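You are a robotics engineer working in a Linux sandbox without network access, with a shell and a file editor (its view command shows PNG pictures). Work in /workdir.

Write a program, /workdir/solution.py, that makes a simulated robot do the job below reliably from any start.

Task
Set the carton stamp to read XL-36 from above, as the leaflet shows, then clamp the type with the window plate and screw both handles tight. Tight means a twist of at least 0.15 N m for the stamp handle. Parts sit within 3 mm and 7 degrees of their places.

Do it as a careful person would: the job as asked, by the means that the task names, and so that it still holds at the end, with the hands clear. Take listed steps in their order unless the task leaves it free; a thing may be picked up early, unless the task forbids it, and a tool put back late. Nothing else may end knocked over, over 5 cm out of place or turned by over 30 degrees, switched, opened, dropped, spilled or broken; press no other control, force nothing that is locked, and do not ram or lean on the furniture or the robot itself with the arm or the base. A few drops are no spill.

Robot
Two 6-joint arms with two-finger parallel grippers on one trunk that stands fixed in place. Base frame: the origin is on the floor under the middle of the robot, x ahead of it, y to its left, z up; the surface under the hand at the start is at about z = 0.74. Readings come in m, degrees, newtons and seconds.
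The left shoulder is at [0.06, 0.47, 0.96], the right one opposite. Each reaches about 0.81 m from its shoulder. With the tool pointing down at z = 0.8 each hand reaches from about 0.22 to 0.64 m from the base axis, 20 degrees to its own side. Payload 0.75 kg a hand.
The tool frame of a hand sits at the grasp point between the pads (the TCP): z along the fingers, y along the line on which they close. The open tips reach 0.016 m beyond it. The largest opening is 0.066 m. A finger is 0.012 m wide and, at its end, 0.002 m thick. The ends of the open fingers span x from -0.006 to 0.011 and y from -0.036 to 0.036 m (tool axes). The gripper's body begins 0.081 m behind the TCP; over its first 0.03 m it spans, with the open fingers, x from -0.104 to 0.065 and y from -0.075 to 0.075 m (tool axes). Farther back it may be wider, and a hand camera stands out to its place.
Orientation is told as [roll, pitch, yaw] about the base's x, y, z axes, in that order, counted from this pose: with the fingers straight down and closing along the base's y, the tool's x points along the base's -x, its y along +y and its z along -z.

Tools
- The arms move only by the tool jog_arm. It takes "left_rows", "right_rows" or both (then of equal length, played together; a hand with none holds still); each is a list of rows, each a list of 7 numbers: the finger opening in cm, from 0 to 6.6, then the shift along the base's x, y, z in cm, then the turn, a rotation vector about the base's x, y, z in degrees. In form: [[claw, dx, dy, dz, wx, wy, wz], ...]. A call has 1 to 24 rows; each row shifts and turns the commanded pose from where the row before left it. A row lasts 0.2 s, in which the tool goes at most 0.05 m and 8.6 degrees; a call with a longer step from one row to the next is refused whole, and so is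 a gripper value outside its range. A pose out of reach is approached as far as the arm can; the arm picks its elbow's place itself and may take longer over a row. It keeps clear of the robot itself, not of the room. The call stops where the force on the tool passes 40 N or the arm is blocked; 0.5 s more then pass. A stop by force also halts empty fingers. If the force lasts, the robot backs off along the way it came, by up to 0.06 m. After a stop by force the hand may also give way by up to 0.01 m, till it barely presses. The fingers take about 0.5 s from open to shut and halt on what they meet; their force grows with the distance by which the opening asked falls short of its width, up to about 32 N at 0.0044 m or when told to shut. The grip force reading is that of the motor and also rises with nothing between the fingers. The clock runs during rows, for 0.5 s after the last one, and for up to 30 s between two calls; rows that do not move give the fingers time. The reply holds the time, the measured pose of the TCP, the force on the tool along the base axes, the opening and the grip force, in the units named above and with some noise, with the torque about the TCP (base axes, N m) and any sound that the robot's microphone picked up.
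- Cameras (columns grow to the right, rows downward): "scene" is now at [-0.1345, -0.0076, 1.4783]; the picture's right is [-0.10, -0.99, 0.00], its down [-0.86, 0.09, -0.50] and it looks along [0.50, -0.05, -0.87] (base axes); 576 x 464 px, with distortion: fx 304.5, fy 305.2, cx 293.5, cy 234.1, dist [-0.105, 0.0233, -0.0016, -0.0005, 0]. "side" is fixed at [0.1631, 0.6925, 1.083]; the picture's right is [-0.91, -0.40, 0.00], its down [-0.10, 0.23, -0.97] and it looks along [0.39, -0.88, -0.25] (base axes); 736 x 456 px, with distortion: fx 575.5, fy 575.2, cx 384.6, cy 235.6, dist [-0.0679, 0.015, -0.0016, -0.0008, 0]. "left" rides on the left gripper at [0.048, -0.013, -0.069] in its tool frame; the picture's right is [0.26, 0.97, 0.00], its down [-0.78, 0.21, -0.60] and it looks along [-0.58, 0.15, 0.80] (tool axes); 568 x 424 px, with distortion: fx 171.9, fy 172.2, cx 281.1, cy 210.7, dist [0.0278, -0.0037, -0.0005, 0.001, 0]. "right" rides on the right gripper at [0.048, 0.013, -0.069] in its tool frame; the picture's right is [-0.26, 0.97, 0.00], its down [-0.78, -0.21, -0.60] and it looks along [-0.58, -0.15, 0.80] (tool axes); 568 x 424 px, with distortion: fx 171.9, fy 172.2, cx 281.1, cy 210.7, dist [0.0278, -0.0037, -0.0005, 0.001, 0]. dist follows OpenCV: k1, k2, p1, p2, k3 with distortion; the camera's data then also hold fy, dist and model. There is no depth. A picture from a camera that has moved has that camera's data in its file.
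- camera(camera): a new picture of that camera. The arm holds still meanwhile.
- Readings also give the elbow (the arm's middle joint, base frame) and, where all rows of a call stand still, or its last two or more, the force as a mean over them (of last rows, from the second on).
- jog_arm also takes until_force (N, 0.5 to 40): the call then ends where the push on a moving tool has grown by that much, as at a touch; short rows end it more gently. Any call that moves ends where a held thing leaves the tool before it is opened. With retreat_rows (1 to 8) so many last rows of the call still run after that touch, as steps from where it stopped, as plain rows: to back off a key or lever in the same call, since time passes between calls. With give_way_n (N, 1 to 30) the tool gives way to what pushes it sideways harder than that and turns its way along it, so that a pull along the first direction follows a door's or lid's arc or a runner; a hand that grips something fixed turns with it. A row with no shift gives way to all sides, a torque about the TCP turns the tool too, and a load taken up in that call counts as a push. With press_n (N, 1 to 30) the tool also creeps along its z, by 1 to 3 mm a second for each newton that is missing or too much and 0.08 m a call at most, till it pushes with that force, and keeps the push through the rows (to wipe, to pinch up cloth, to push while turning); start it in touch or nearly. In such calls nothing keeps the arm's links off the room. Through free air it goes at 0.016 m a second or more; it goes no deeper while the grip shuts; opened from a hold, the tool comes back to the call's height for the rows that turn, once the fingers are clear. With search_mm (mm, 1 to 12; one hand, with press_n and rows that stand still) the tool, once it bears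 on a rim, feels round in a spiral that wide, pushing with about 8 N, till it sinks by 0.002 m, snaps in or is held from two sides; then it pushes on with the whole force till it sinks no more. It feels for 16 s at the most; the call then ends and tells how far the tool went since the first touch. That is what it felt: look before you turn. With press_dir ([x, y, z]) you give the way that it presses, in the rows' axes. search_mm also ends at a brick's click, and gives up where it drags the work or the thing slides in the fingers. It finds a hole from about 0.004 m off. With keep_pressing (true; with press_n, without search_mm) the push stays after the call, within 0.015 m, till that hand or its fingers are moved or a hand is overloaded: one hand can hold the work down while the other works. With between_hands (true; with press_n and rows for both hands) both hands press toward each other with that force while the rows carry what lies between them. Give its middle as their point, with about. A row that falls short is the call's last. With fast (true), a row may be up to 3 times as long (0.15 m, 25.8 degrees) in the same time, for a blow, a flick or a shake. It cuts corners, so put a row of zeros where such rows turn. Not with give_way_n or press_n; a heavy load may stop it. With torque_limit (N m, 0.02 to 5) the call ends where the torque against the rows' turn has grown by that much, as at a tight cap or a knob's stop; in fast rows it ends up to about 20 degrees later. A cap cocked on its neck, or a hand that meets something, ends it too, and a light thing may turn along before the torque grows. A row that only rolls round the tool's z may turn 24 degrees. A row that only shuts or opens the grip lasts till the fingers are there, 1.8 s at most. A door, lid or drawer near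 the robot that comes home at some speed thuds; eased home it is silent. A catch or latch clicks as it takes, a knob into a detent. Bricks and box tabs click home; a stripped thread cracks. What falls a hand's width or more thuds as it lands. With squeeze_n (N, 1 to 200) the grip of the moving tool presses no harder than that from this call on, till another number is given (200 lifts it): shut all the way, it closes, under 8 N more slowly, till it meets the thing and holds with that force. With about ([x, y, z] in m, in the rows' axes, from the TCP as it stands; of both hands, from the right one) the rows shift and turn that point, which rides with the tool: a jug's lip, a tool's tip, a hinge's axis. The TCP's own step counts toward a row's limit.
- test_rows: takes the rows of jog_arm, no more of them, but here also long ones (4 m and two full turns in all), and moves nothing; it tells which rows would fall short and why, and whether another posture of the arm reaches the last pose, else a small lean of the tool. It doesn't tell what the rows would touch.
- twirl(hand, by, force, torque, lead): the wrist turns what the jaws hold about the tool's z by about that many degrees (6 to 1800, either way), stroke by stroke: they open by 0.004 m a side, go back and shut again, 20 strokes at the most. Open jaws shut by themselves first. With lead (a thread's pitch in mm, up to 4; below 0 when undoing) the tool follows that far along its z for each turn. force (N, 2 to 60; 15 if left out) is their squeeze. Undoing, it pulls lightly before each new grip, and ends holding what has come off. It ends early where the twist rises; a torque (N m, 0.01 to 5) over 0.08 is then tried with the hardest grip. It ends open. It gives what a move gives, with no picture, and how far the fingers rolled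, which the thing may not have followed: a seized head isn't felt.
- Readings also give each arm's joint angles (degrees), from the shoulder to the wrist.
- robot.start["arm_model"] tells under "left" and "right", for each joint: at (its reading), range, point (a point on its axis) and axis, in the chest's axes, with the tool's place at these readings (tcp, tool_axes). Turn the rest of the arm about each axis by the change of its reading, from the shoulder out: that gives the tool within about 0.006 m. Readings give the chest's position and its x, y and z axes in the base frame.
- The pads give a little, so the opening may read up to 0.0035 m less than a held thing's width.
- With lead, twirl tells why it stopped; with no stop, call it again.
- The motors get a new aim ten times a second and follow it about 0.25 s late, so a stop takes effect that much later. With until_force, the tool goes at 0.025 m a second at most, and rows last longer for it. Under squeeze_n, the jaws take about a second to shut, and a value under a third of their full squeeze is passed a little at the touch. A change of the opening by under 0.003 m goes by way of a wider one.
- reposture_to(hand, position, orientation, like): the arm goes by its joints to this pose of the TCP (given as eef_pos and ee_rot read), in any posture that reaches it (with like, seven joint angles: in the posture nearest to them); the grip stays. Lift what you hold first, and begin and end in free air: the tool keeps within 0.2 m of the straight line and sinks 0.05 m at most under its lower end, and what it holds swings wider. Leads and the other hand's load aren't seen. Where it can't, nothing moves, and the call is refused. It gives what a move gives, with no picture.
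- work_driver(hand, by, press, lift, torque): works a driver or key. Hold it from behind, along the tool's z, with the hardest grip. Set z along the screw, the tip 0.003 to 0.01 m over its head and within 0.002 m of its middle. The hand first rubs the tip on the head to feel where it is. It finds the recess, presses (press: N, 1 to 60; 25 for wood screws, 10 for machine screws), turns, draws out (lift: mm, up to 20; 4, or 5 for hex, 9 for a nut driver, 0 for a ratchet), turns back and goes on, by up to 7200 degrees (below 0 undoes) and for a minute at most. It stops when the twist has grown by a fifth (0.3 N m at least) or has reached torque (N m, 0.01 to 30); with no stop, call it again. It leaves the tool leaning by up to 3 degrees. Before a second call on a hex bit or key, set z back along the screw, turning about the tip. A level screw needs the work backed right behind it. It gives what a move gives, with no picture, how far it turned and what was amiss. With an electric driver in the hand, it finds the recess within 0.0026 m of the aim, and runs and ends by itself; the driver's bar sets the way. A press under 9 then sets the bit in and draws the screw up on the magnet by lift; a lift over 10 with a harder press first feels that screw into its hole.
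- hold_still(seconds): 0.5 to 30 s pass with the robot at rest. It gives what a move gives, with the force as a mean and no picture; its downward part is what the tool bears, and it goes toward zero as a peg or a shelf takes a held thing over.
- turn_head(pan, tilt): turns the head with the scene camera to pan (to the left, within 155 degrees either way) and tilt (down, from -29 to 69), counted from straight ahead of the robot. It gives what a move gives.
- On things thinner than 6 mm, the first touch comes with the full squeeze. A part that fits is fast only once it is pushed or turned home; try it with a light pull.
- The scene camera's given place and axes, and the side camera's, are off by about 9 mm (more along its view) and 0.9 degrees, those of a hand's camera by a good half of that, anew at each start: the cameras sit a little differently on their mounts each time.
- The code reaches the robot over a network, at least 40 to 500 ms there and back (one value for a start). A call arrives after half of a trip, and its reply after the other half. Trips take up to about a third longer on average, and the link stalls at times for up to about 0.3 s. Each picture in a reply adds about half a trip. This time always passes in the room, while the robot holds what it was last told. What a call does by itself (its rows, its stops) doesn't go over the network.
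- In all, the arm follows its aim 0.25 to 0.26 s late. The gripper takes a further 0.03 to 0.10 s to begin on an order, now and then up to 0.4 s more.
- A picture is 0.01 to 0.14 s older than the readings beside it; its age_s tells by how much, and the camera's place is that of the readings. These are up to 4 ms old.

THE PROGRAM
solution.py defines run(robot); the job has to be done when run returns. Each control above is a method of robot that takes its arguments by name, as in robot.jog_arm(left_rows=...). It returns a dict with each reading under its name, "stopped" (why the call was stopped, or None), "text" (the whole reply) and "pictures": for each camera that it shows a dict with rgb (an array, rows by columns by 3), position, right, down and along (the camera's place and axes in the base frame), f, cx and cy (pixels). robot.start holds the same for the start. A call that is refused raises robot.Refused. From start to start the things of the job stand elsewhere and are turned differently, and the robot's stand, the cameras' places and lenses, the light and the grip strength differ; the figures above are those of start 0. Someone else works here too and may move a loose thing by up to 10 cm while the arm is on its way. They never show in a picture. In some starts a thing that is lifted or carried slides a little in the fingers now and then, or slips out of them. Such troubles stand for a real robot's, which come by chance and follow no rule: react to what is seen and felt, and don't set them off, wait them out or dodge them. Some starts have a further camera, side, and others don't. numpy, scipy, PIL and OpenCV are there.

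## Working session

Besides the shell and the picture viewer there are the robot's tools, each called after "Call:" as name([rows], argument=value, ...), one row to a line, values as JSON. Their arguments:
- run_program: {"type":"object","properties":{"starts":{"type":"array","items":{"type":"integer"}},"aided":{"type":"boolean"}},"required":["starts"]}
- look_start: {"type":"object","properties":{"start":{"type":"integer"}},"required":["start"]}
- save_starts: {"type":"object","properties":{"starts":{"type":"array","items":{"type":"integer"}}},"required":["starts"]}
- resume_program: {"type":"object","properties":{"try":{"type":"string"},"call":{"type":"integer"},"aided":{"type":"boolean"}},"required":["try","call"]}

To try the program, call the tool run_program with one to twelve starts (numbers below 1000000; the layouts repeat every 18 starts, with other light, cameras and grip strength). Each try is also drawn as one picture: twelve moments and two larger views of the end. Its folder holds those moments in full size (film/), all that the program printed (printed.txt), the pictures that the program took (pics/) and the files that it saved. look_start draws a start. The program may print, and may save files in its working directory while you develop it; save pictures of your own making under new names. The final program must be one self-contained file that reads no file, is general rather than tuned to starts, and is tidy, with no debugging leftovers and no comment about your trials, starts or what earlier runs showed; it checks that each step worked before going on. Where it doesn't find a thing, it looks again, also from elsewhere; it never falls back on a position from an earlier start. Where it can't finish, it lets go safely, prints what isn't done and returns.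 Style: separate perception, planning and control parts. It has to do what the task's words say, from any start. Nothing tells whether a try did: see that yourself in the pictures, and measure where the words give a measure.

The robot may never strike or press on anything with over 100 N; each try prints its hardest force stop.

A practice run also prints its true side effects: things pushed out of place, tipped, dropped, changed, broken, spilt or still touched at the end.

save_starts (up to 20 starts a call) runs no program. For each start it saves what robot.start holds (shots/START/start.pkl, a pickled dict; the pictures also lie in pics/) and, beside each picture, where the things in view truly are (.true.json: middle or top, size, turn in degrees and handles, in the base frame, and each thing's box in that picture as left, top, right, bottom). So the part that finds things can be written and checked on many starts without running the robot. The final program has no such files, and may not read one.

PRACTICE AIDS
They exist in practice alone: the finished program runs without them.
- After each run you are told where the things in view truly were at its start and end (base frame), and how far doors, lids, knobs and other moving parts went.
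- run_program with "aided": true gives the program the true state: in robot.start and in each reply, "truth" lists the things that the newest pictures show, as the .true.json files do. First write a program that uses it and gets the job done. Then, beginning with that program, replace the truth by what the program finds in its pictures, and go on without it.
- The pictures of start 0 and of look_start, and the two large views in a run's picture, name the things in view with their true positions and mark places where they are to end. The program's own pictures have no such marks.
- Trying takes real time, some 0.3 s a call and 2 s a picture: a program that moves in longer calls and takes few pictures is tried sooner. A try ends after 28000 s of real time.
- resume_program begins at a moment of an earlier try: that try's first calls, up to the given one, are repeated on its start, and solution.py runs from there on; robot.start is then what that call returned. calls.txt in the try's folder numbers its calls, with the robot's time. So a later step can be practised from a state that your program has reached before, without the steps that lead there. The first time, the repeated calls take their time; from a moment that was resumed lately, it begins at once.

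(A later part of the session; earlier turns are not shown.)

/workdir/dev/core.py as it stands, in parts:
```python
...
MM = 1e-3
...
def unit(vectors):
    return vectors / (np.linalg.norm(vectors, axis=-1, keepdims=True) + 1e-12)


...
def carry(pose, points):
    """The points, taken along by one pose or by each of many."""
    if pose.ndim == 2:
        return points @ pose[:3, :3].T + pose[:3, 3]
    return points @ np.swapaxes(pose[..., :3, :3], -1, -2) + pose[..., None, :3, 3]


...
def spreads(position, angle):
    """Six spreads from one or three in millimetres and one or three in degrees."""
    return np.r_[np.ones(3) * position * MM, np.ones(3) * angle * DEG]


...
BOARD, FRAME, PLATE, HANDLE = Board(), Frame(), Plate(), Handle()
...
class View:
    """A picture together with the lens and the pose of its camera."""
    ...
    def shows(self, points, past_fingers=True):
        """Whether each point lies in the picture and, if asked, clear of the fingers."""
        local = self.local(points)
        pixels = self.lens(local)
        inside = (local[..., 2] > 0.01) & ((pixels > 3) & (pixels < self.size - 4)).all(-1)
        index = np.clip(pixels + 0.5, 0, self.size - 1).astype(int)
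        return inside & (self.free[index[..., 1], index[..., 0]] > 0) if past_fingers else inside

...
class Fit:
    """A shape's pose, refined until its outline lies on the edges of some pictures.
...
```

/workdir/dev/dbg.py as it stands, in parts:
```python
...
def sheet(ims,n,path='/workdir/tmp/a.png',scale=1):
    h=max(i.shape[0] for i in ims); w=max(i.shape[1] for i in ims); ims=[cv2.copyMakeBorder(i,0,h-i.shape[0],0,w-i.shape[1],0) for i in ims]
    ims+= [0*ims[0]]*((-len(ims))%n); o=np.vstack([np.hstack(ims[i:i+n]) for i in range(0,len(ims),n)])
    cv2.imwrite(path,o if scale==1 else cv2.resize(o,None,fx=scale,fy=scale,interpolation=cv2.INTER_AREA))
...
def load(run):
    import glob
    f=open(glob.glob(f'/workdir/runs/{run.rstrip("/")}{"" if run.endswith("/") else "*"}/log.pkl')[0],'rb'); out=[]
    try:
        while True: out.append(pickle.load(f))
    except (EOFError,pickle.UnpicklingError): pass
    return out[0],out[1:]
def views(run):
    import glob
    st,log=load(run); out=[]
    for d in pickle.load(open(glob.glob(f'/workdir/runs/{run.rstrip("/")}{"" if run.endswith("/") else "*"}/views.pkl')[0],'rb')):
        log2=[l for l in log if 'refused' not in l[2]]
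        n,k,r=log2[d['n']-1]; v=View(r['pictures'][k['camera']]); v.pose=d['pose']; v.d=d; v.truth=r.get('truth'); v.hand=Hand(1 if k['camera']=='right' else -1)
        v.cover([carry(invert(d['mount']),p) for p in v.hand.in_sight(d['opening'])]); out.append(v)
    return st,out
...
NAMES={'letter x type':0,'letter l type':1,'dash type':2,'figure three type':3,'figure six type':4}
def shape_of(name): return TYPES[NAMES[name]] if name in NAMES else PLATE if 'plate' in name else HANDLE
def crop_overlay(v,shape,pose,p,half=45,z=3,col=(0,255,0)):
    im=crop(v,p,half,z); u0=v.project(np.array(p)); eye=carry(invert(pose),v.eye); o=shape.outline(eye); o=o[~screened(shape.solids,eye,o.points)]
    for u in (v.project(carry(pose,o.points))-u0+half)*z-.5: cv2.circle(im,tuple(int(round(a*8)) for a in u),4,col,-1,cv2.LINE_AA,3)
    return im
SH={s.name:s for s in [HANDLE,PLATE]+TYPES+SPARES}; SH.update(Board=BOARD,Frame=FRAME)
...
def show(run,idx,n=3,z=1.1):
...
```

View /workdir/tmp/a.png

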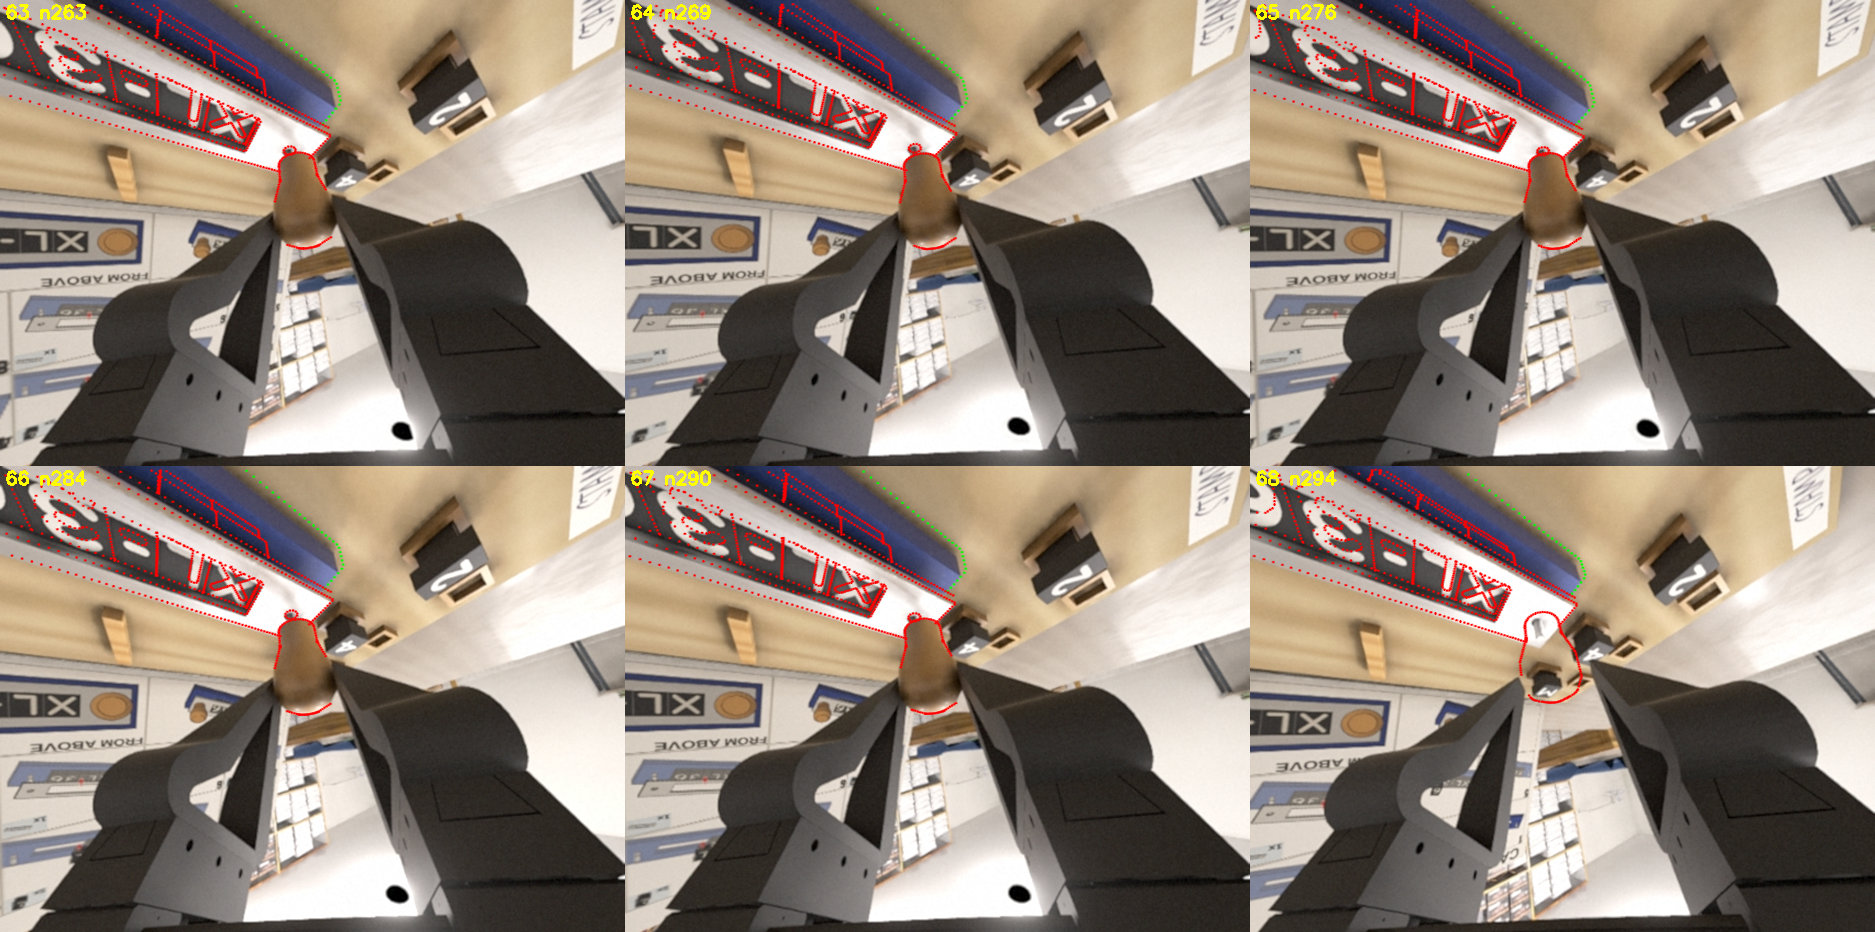

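```bash
cd /workdir; awk '$1>=215 && $1<=255' runs/026_start5/trace.txt | grep -E "frame|held|move|seated" | cut -c1-150; cat > tmp/h1.py <<'E'
import sys,glob; sys.path.insert(0,'/workdir/dev')
from dbg import *
np.set_printoptions(precision=1)
INV={v:k for k,v in NAMES.items()}
# held estimate (before this view's measurement) against truth
for run in sys.argv[1:]:
  for d in sorted(glob.glob(f'/workdir/runs/{run}*')):
    r=d.split('/')[-1]; st,V=views(r+'/'); y0=[t for t in st['truth'] if t['name']=='stamp board'][0]['centre'][1]; O=np.array([.52,y0,.751]); out=[]; fr=[]
    for i,v in enumerate(V):
        t=[t for t in v.truth or [] if t['name']=='stamp frame']
        if t:
            e=np.r_[(v.d['frame'][:2,3]+O[:2]-t[0]['centre'][:2])/MM,np.degrees(np.arctan2(v.d['frame'][1,0],v.d['frame'][0,0]))-t[0]['yaw']-90]
            if abs(e).max()>1.6: fr.append(i)
        if not v.d['held']: continue
        n,p=v.d['held']; s=SH[n]; c=carry(p,s.centre)+O
        T=[t for t in v.truth if shape_of(t['name']) is s and (t['name'] in NAMES or 'plate' in t['name'] or 'handle' in t['name'])]
        if not T: continue
        t=min(T,key=lambda t:np.linalg.norm(t['centre']-c)); e=(c-t['centre'])/MM
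        if np.linalg.norm(e)>2.2: out.append(f"{i}{n[0]}{e}")
    print(r,'frame off:',fr,'held off:',*out)
E
python tmp/h1.py 025 026
```

```text
 215   428 frame 0.21/16 0.99/73 [-1.1  0.1 -0. ]
 215   428 held plate 0.95/265 0.95/265 [ 0.   0.1 -0.1  0.  -0.2 -0.1] [ 0.   0.1 -0.1  0.  -0.2 -0.1] False
 221   436 held plate 0.96/269 0.96/269 [-0.   0.   0.1  0.1 -0.1 -0. ] [-0.  -0.   0.1  0.1 -0.1 -0.1] False
 226   444 frame 0.10/7 0.98/64 [-1.2 -0.  -0.2]
 226   444 held plate 0.97/270 0.97/270 [ 0.4 -0.  -0.1 -0.1  0.3 -0.1] [ 0.4 -0.  -0.2 -0.1  0.3 -0.1] False
 234   455 held plate 0.96/269 0.96/269 [-0.1 -0.3 -0.  -0.   0.1 -0.1] [-0.1 -0.3 -0.  -0.   0.1 -0.1] False
 238   460 frame 0.10/9 0.89/80 [-1.9 -0.1  0.2]
 238   460 seated plate 0.51/131 [-2.6 -1.1 32.4] [ 0.2 -0.2  0.3]
 240   463 move handle right True [  19.1 -235.    24.5] True [-4.1 69.9 43. ]
 249   484 held handle 0.67/35 0.77/39 [ 0.1 -0.5  1.5  0.2 -0.5 -0.1] [-0.8 -1.1  2.9 -0.7  1.9  0.6] True
 251   486 frame 0.50/16 1.00/35 [ 4.7 -0.1  0.2]
 251   486 held handle 0.82/42 0.88/46 [-0.1 -0.7  0.1  0.1 -0.2 -0.1] [-0.3 -1.   5.   2.1 -2.7  0.4] True
025_start0 frame off: [96, 97, 98, 101, 102, 104, 105, 106, 107, 108, 125] held off: 2X[-0.5  2.4 -0.5] 21-[-0.  -0.4  2.5] 71h[-1.9 -1.   0.7]
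025_start2 frame off: [] held off: 356[-1.3 -0.4 -1.8] 50h[-3.6  1.1 -1. ] 63h[-2.1 -0.7 -4. ]
026_start1 frame off: [] held off: 4X[ 0.8  1.7 12.9]
026_start17 frame off: [90, 91, 110, 111] held off: 12L[ 0.1 -1.  -2.1] 436[-2.  -0.8 -0.5]
026_start3 frame off: [81] held off:
026_start5 frame off: [55, 56, 57, 58, 59, 60, 61, 62, 63, 64, 65, 66, 67, 68, 69, 70, 71, 72, 73, 74, 75, 76, 77, 78, 79, 100, 101, 102, 103, 104, 105, 106] held off: 11-[ 0.7 -0.6  2.8] 363[0.  1.2 2.5] 62h[ 3.6  3.3 -4.7] 63h[ 1.2  1.9 -0.2] 64h[1.9 2.  0.1] 65h[ 1.9  1.9 -0.1] 66h[ 1.2  1.9 -0.1] 67h[ 1.6  2.6 -0.8] 73h[ 1.9  0.8 -1.1]
026_start7 frame off: [73, 76, 90, 91] held off:
026_start8 frame off: [] held off: 12X[-1.7 -0.1 -1.5] 436[ 0.  -1.8  2.8] 56h[ 2.1  1.9 -0.2]
```

```bash
cd /workdir; awk '$1>=205 && $1<=238' runs/026_start5/trace.txt | grep -vE " look |held" | cut -c1-150; awk '$1>=17 && $1<=48' runs/026_start1/trace.txt | grep -E "held|gripped|at grasp" | cut -c1-150;  python -c "
import sys; sys.path.insert(0,'dev')
from dbg import *
show('026_start5',[53,54,55,56,57,58])"
```

```text
 209   419 at grasp [-0.3 -0.4 -0.8 -0.1 -0.1 -0.2]
 210   421 gripped 37.1 37.8
 215   428 frame 0.21/16 0.99/73 [-1.1  0.1 -0. ]
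 219   434 aligned [-0.7 -0.  -3.1  0.4  0.4  0.2]
 220   436 lowered [ 1.9  0.2 -1.1  0.3 -0.1  0. ]
 221   436 foot -0.5
 224   441 aligned [0.4 0.4 2.  0.  0.4 0.1]
 225   444 lowered [ 0.  -0.2 -1.2  0.2 -0.  -0.2]
 226   444 frame 0.10/7 0.98/64 [-1.2 -0.  -0.2]
 226   444 foot -0.8
 232   453 aligned [-0.3 -0.4  0.2  0.2 -1.1 -0.2]
 233   455 lowered [ 1.8  0.1 -2.9 -0.  -0.   0.2]
 234   455 foot -2.8
 235   457 plate down [ 2.3 -0.8  6.3 -0.1 -0.2  0. ]
 238   460 frame 0.10/9 0.89/80 [-1.9 -0.1  0.2]
 238   460 seated plate 0.51/131 [-2.6 -1.1 32.4] [ 0.2 -0.2  0.3]
 238   460 step fitting the left handle
  29    71 at grasp [-0.9 -0.8 -0.  -0.4  0.4  0. ]
  30    72 gripped 21.3 22.0
  33    79 held X 0.30/23 0.84/81 [-1.4  0.1 -0.2 -0.5 -0.   0.1] [ 0.1 -0.4 14.   0.3 -0.3  0.6] True
  47   109 at grasp [-0.6 -0.4  0.2  0.1 -0.1  0.2]
  48   110 gripped 30.9 32.0
```

View /workdir/tmp/a.png

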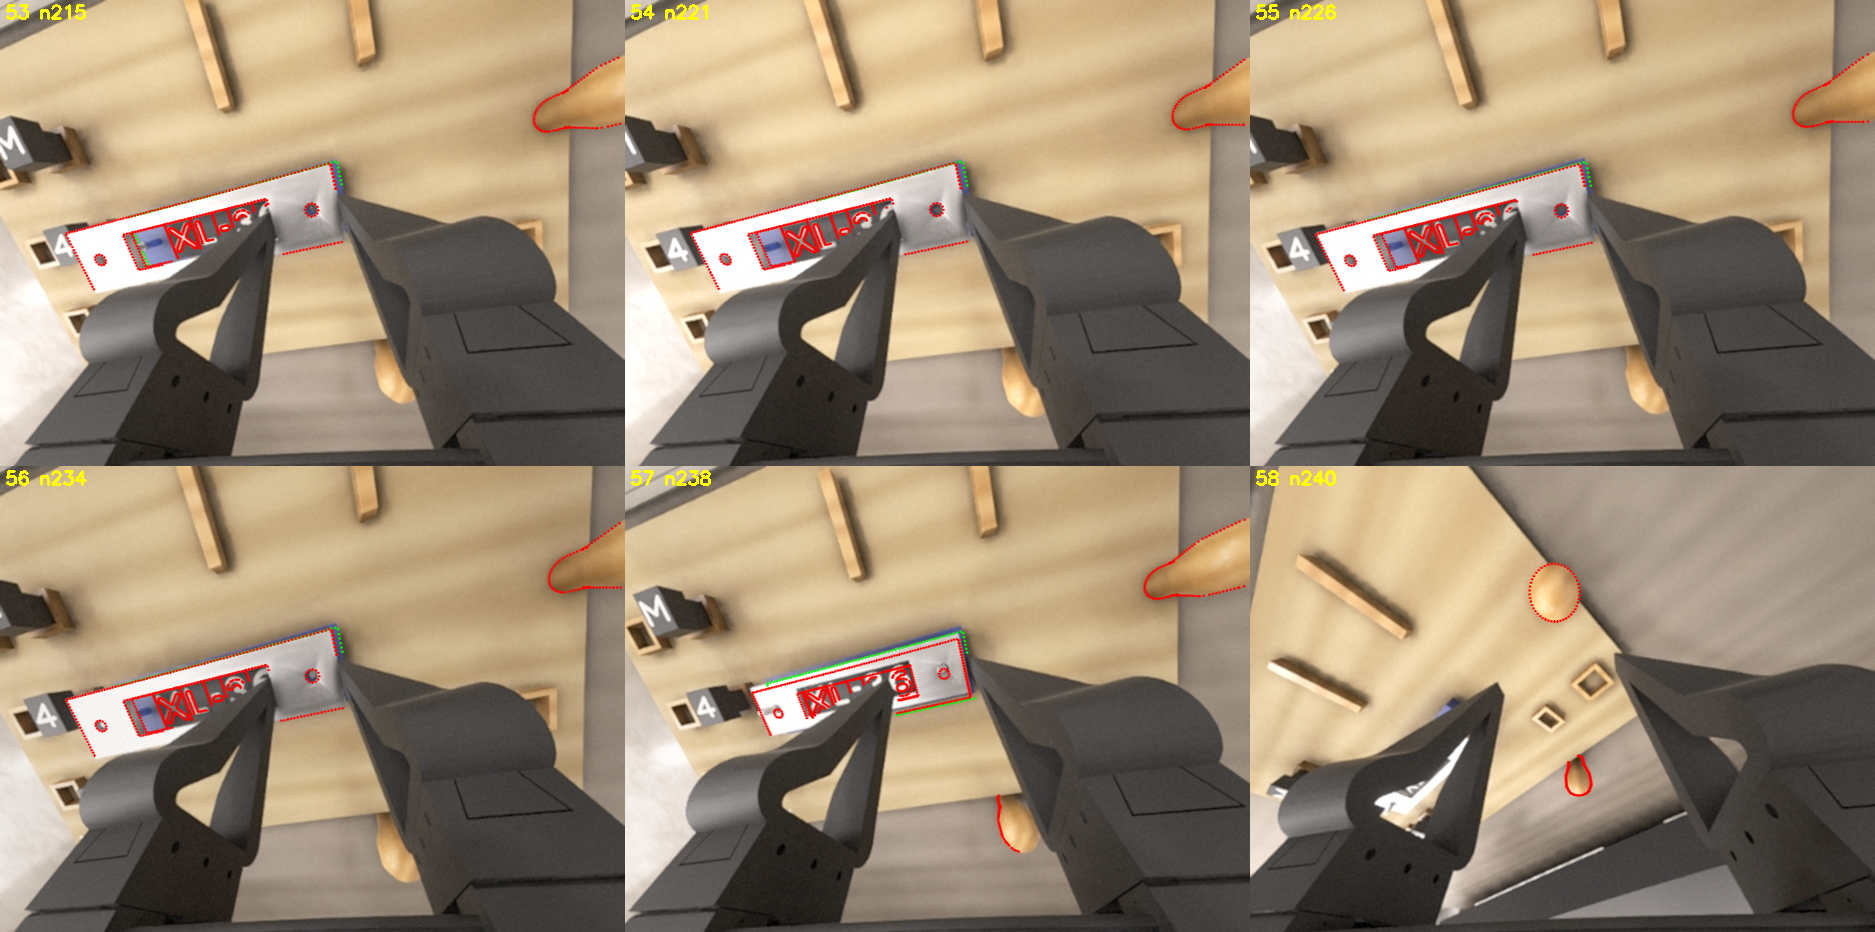

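```bash
cd /workdir; cat > tmp/k0.py <<'E'
import sys,glob; sys.path.insert(0,'/workdir/dev')
from dbg import *
# collect compact crops of views that show a handle from the side (held or seated), with truth
out=[]
for d in sorted(glob.glob('/workdir/runs/02[56]_*')):
    r=d.split('/')[-1]; st,V=views(r+'/'); y0=[t for t in st['truth'] if t['name']=='stamp board'][0]['centre'][1]; O=np.array([.52,y0,.751])
    for i,v in enumerate(V):
        H=[('held',v.d['held'][1])] if v.d['held'] and v.d['held'][0]=='handle' else []
        H+=[('seated',p) for n,p in v.d['seated'] if n=='handle']+[('loose',p) for n,p,_ in v.d['loose'] if n=='handle']
        for kind,p in H:
            c=carry(p,HANDLE.centre)
            if np.linalg.norm(c-v.eye)>.135 or not v.shows(c): continue
            T=[t for t in v.truth if t['name']=='stamp handle']; t=min(T,key=lambda t:np.linalg.norm(t['centre']-c-O))
            out.append(dict(run=r,i=i,kind=kind,pose=p,truth=t,O=O,im=v.image.astype(np.uint8),f=v.focal,c=v.centre,k=v.distortion,cam=v.pose,free=v.free,d=v.d))
pickle.dump(out,open('/workdir/tmp/handles.pkl','wb')); print(len(out),{k:sum(o['kind']==k for o in out) for k in('held','seated','loose')}); print(out[40]['truth'])
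E
python tmp/k0.py; cat >> dev/dbg.py <<'E'
def handle_views():
    for o in pickle.load(open('/workdir/tmp/handles.pkl','rb')):
        v=View(dict(rgb=o['im'],f=o['f'][0],fy=o['f'][1],cx=o['c'][0],cy=o['c'][1],dist=o['k'],right=X,down=Y,along=Z,position=0*X)); v.pose=o['cam']; v.free=o['free']; v.d=o['d']; v.o=o; yield v
E
python - <<'E'
import sys; sys.path.insert(0,'/workdir/dev')
from dbg import *
V=[v for v in handle_views() if abs(unit(v.eye-carry(v.o['pose'],HANDLE.centre))@v.o['pose'][:3,2])<.6]
print(len(V)); ims=[]
for v in V[::len(V)//8][:8]:
    f=Fit(HANDLE,v.o['pose'],[v],spreads(1,.3),(4,3,2,1.5)); ims.append(crop_overlay(v,HANDLE,f.pose,carry(f.pose,HANDLE.centre),60,4))
sheet(ims,4)
E
```

```text
309 {'held': 72, 'seated': 216, 'loose': 21}
{'name': 'stamp handle', 'centre': [0.523, -0.084, 0.817], 'size': [0.032, 0.032, 0.049], 'yaw': 75.0, 'tilt': 0, 'foot_top_z': [0.792, 0.841]}
128
```

View /workdir/tmp/a.png

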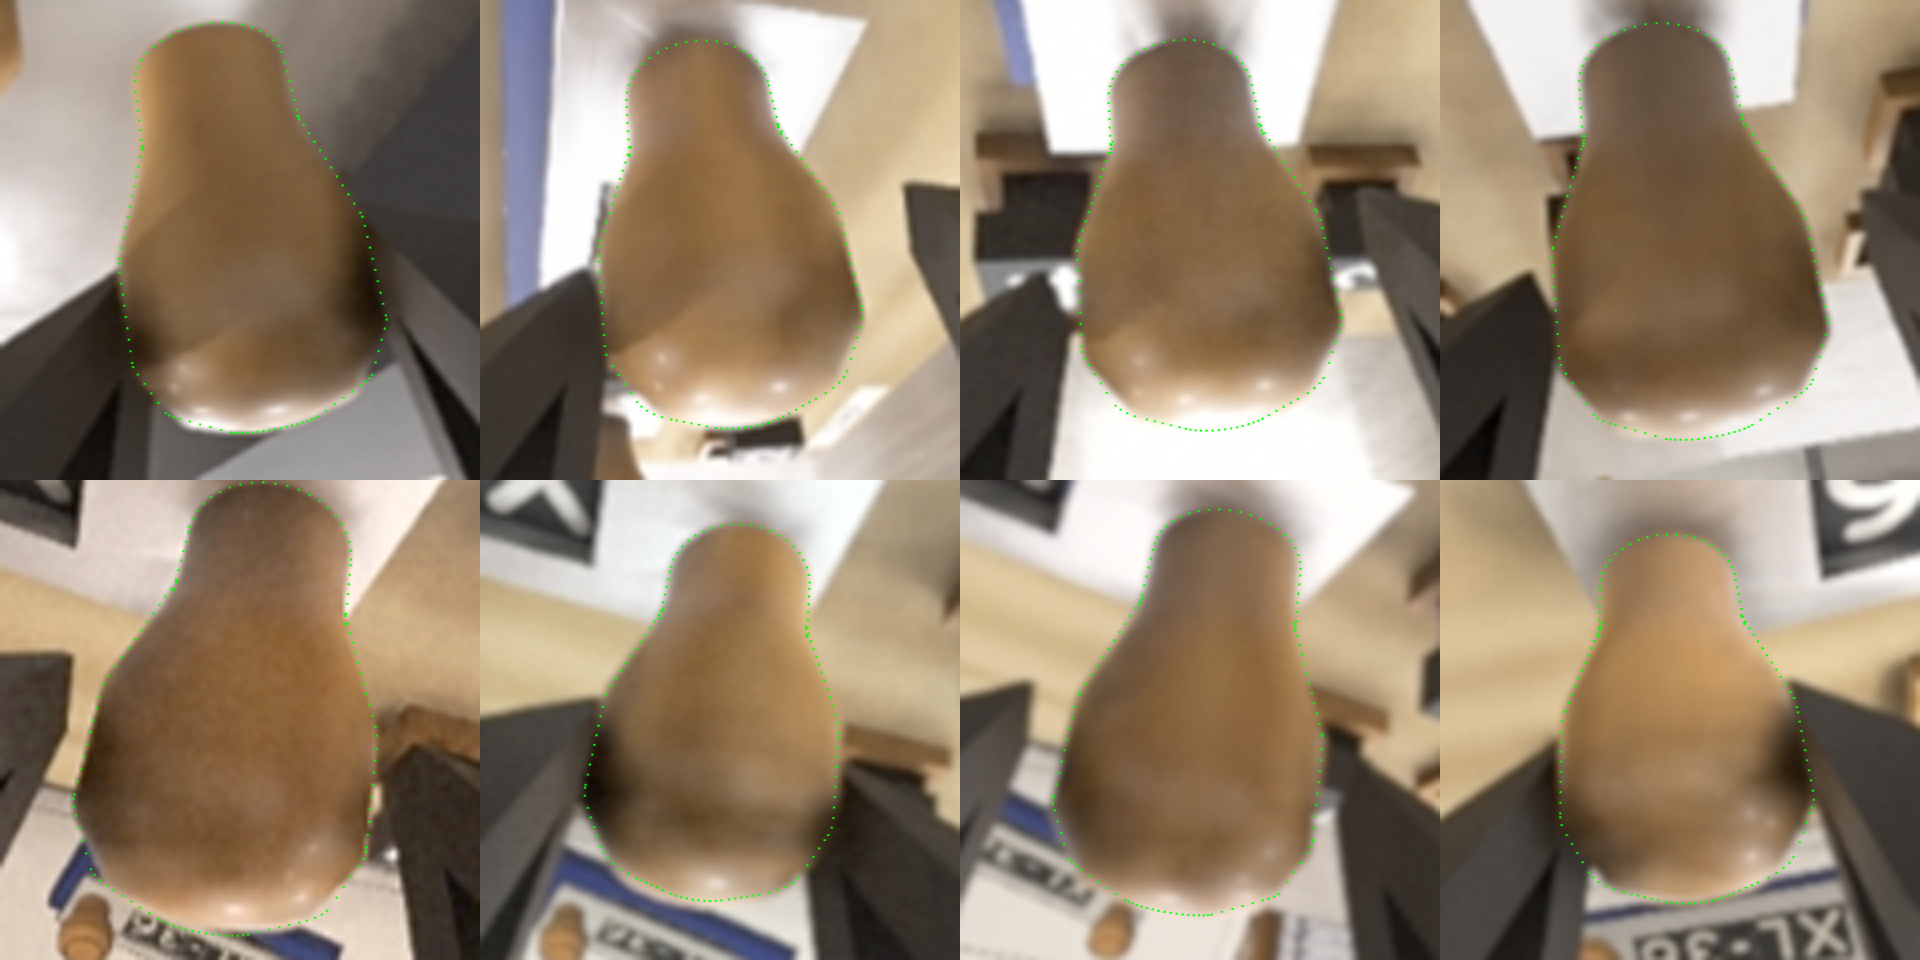

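```bash
cd /workdir; ls; wc -l src/*.py
```

```text
build.py
dev
pics
runs
shots
solution.py
src
start0
tmp
   159 src/a_base.py
   426 src/b_models.py
   330 src/c_vision.py
   295 src/d_parts.py
   135 src/e_motion.py
   225 src/f_planner.py
   175 src/g_control.py
   331 src/h_workcell.py
   163 src/i_job.py
  2239 total
```

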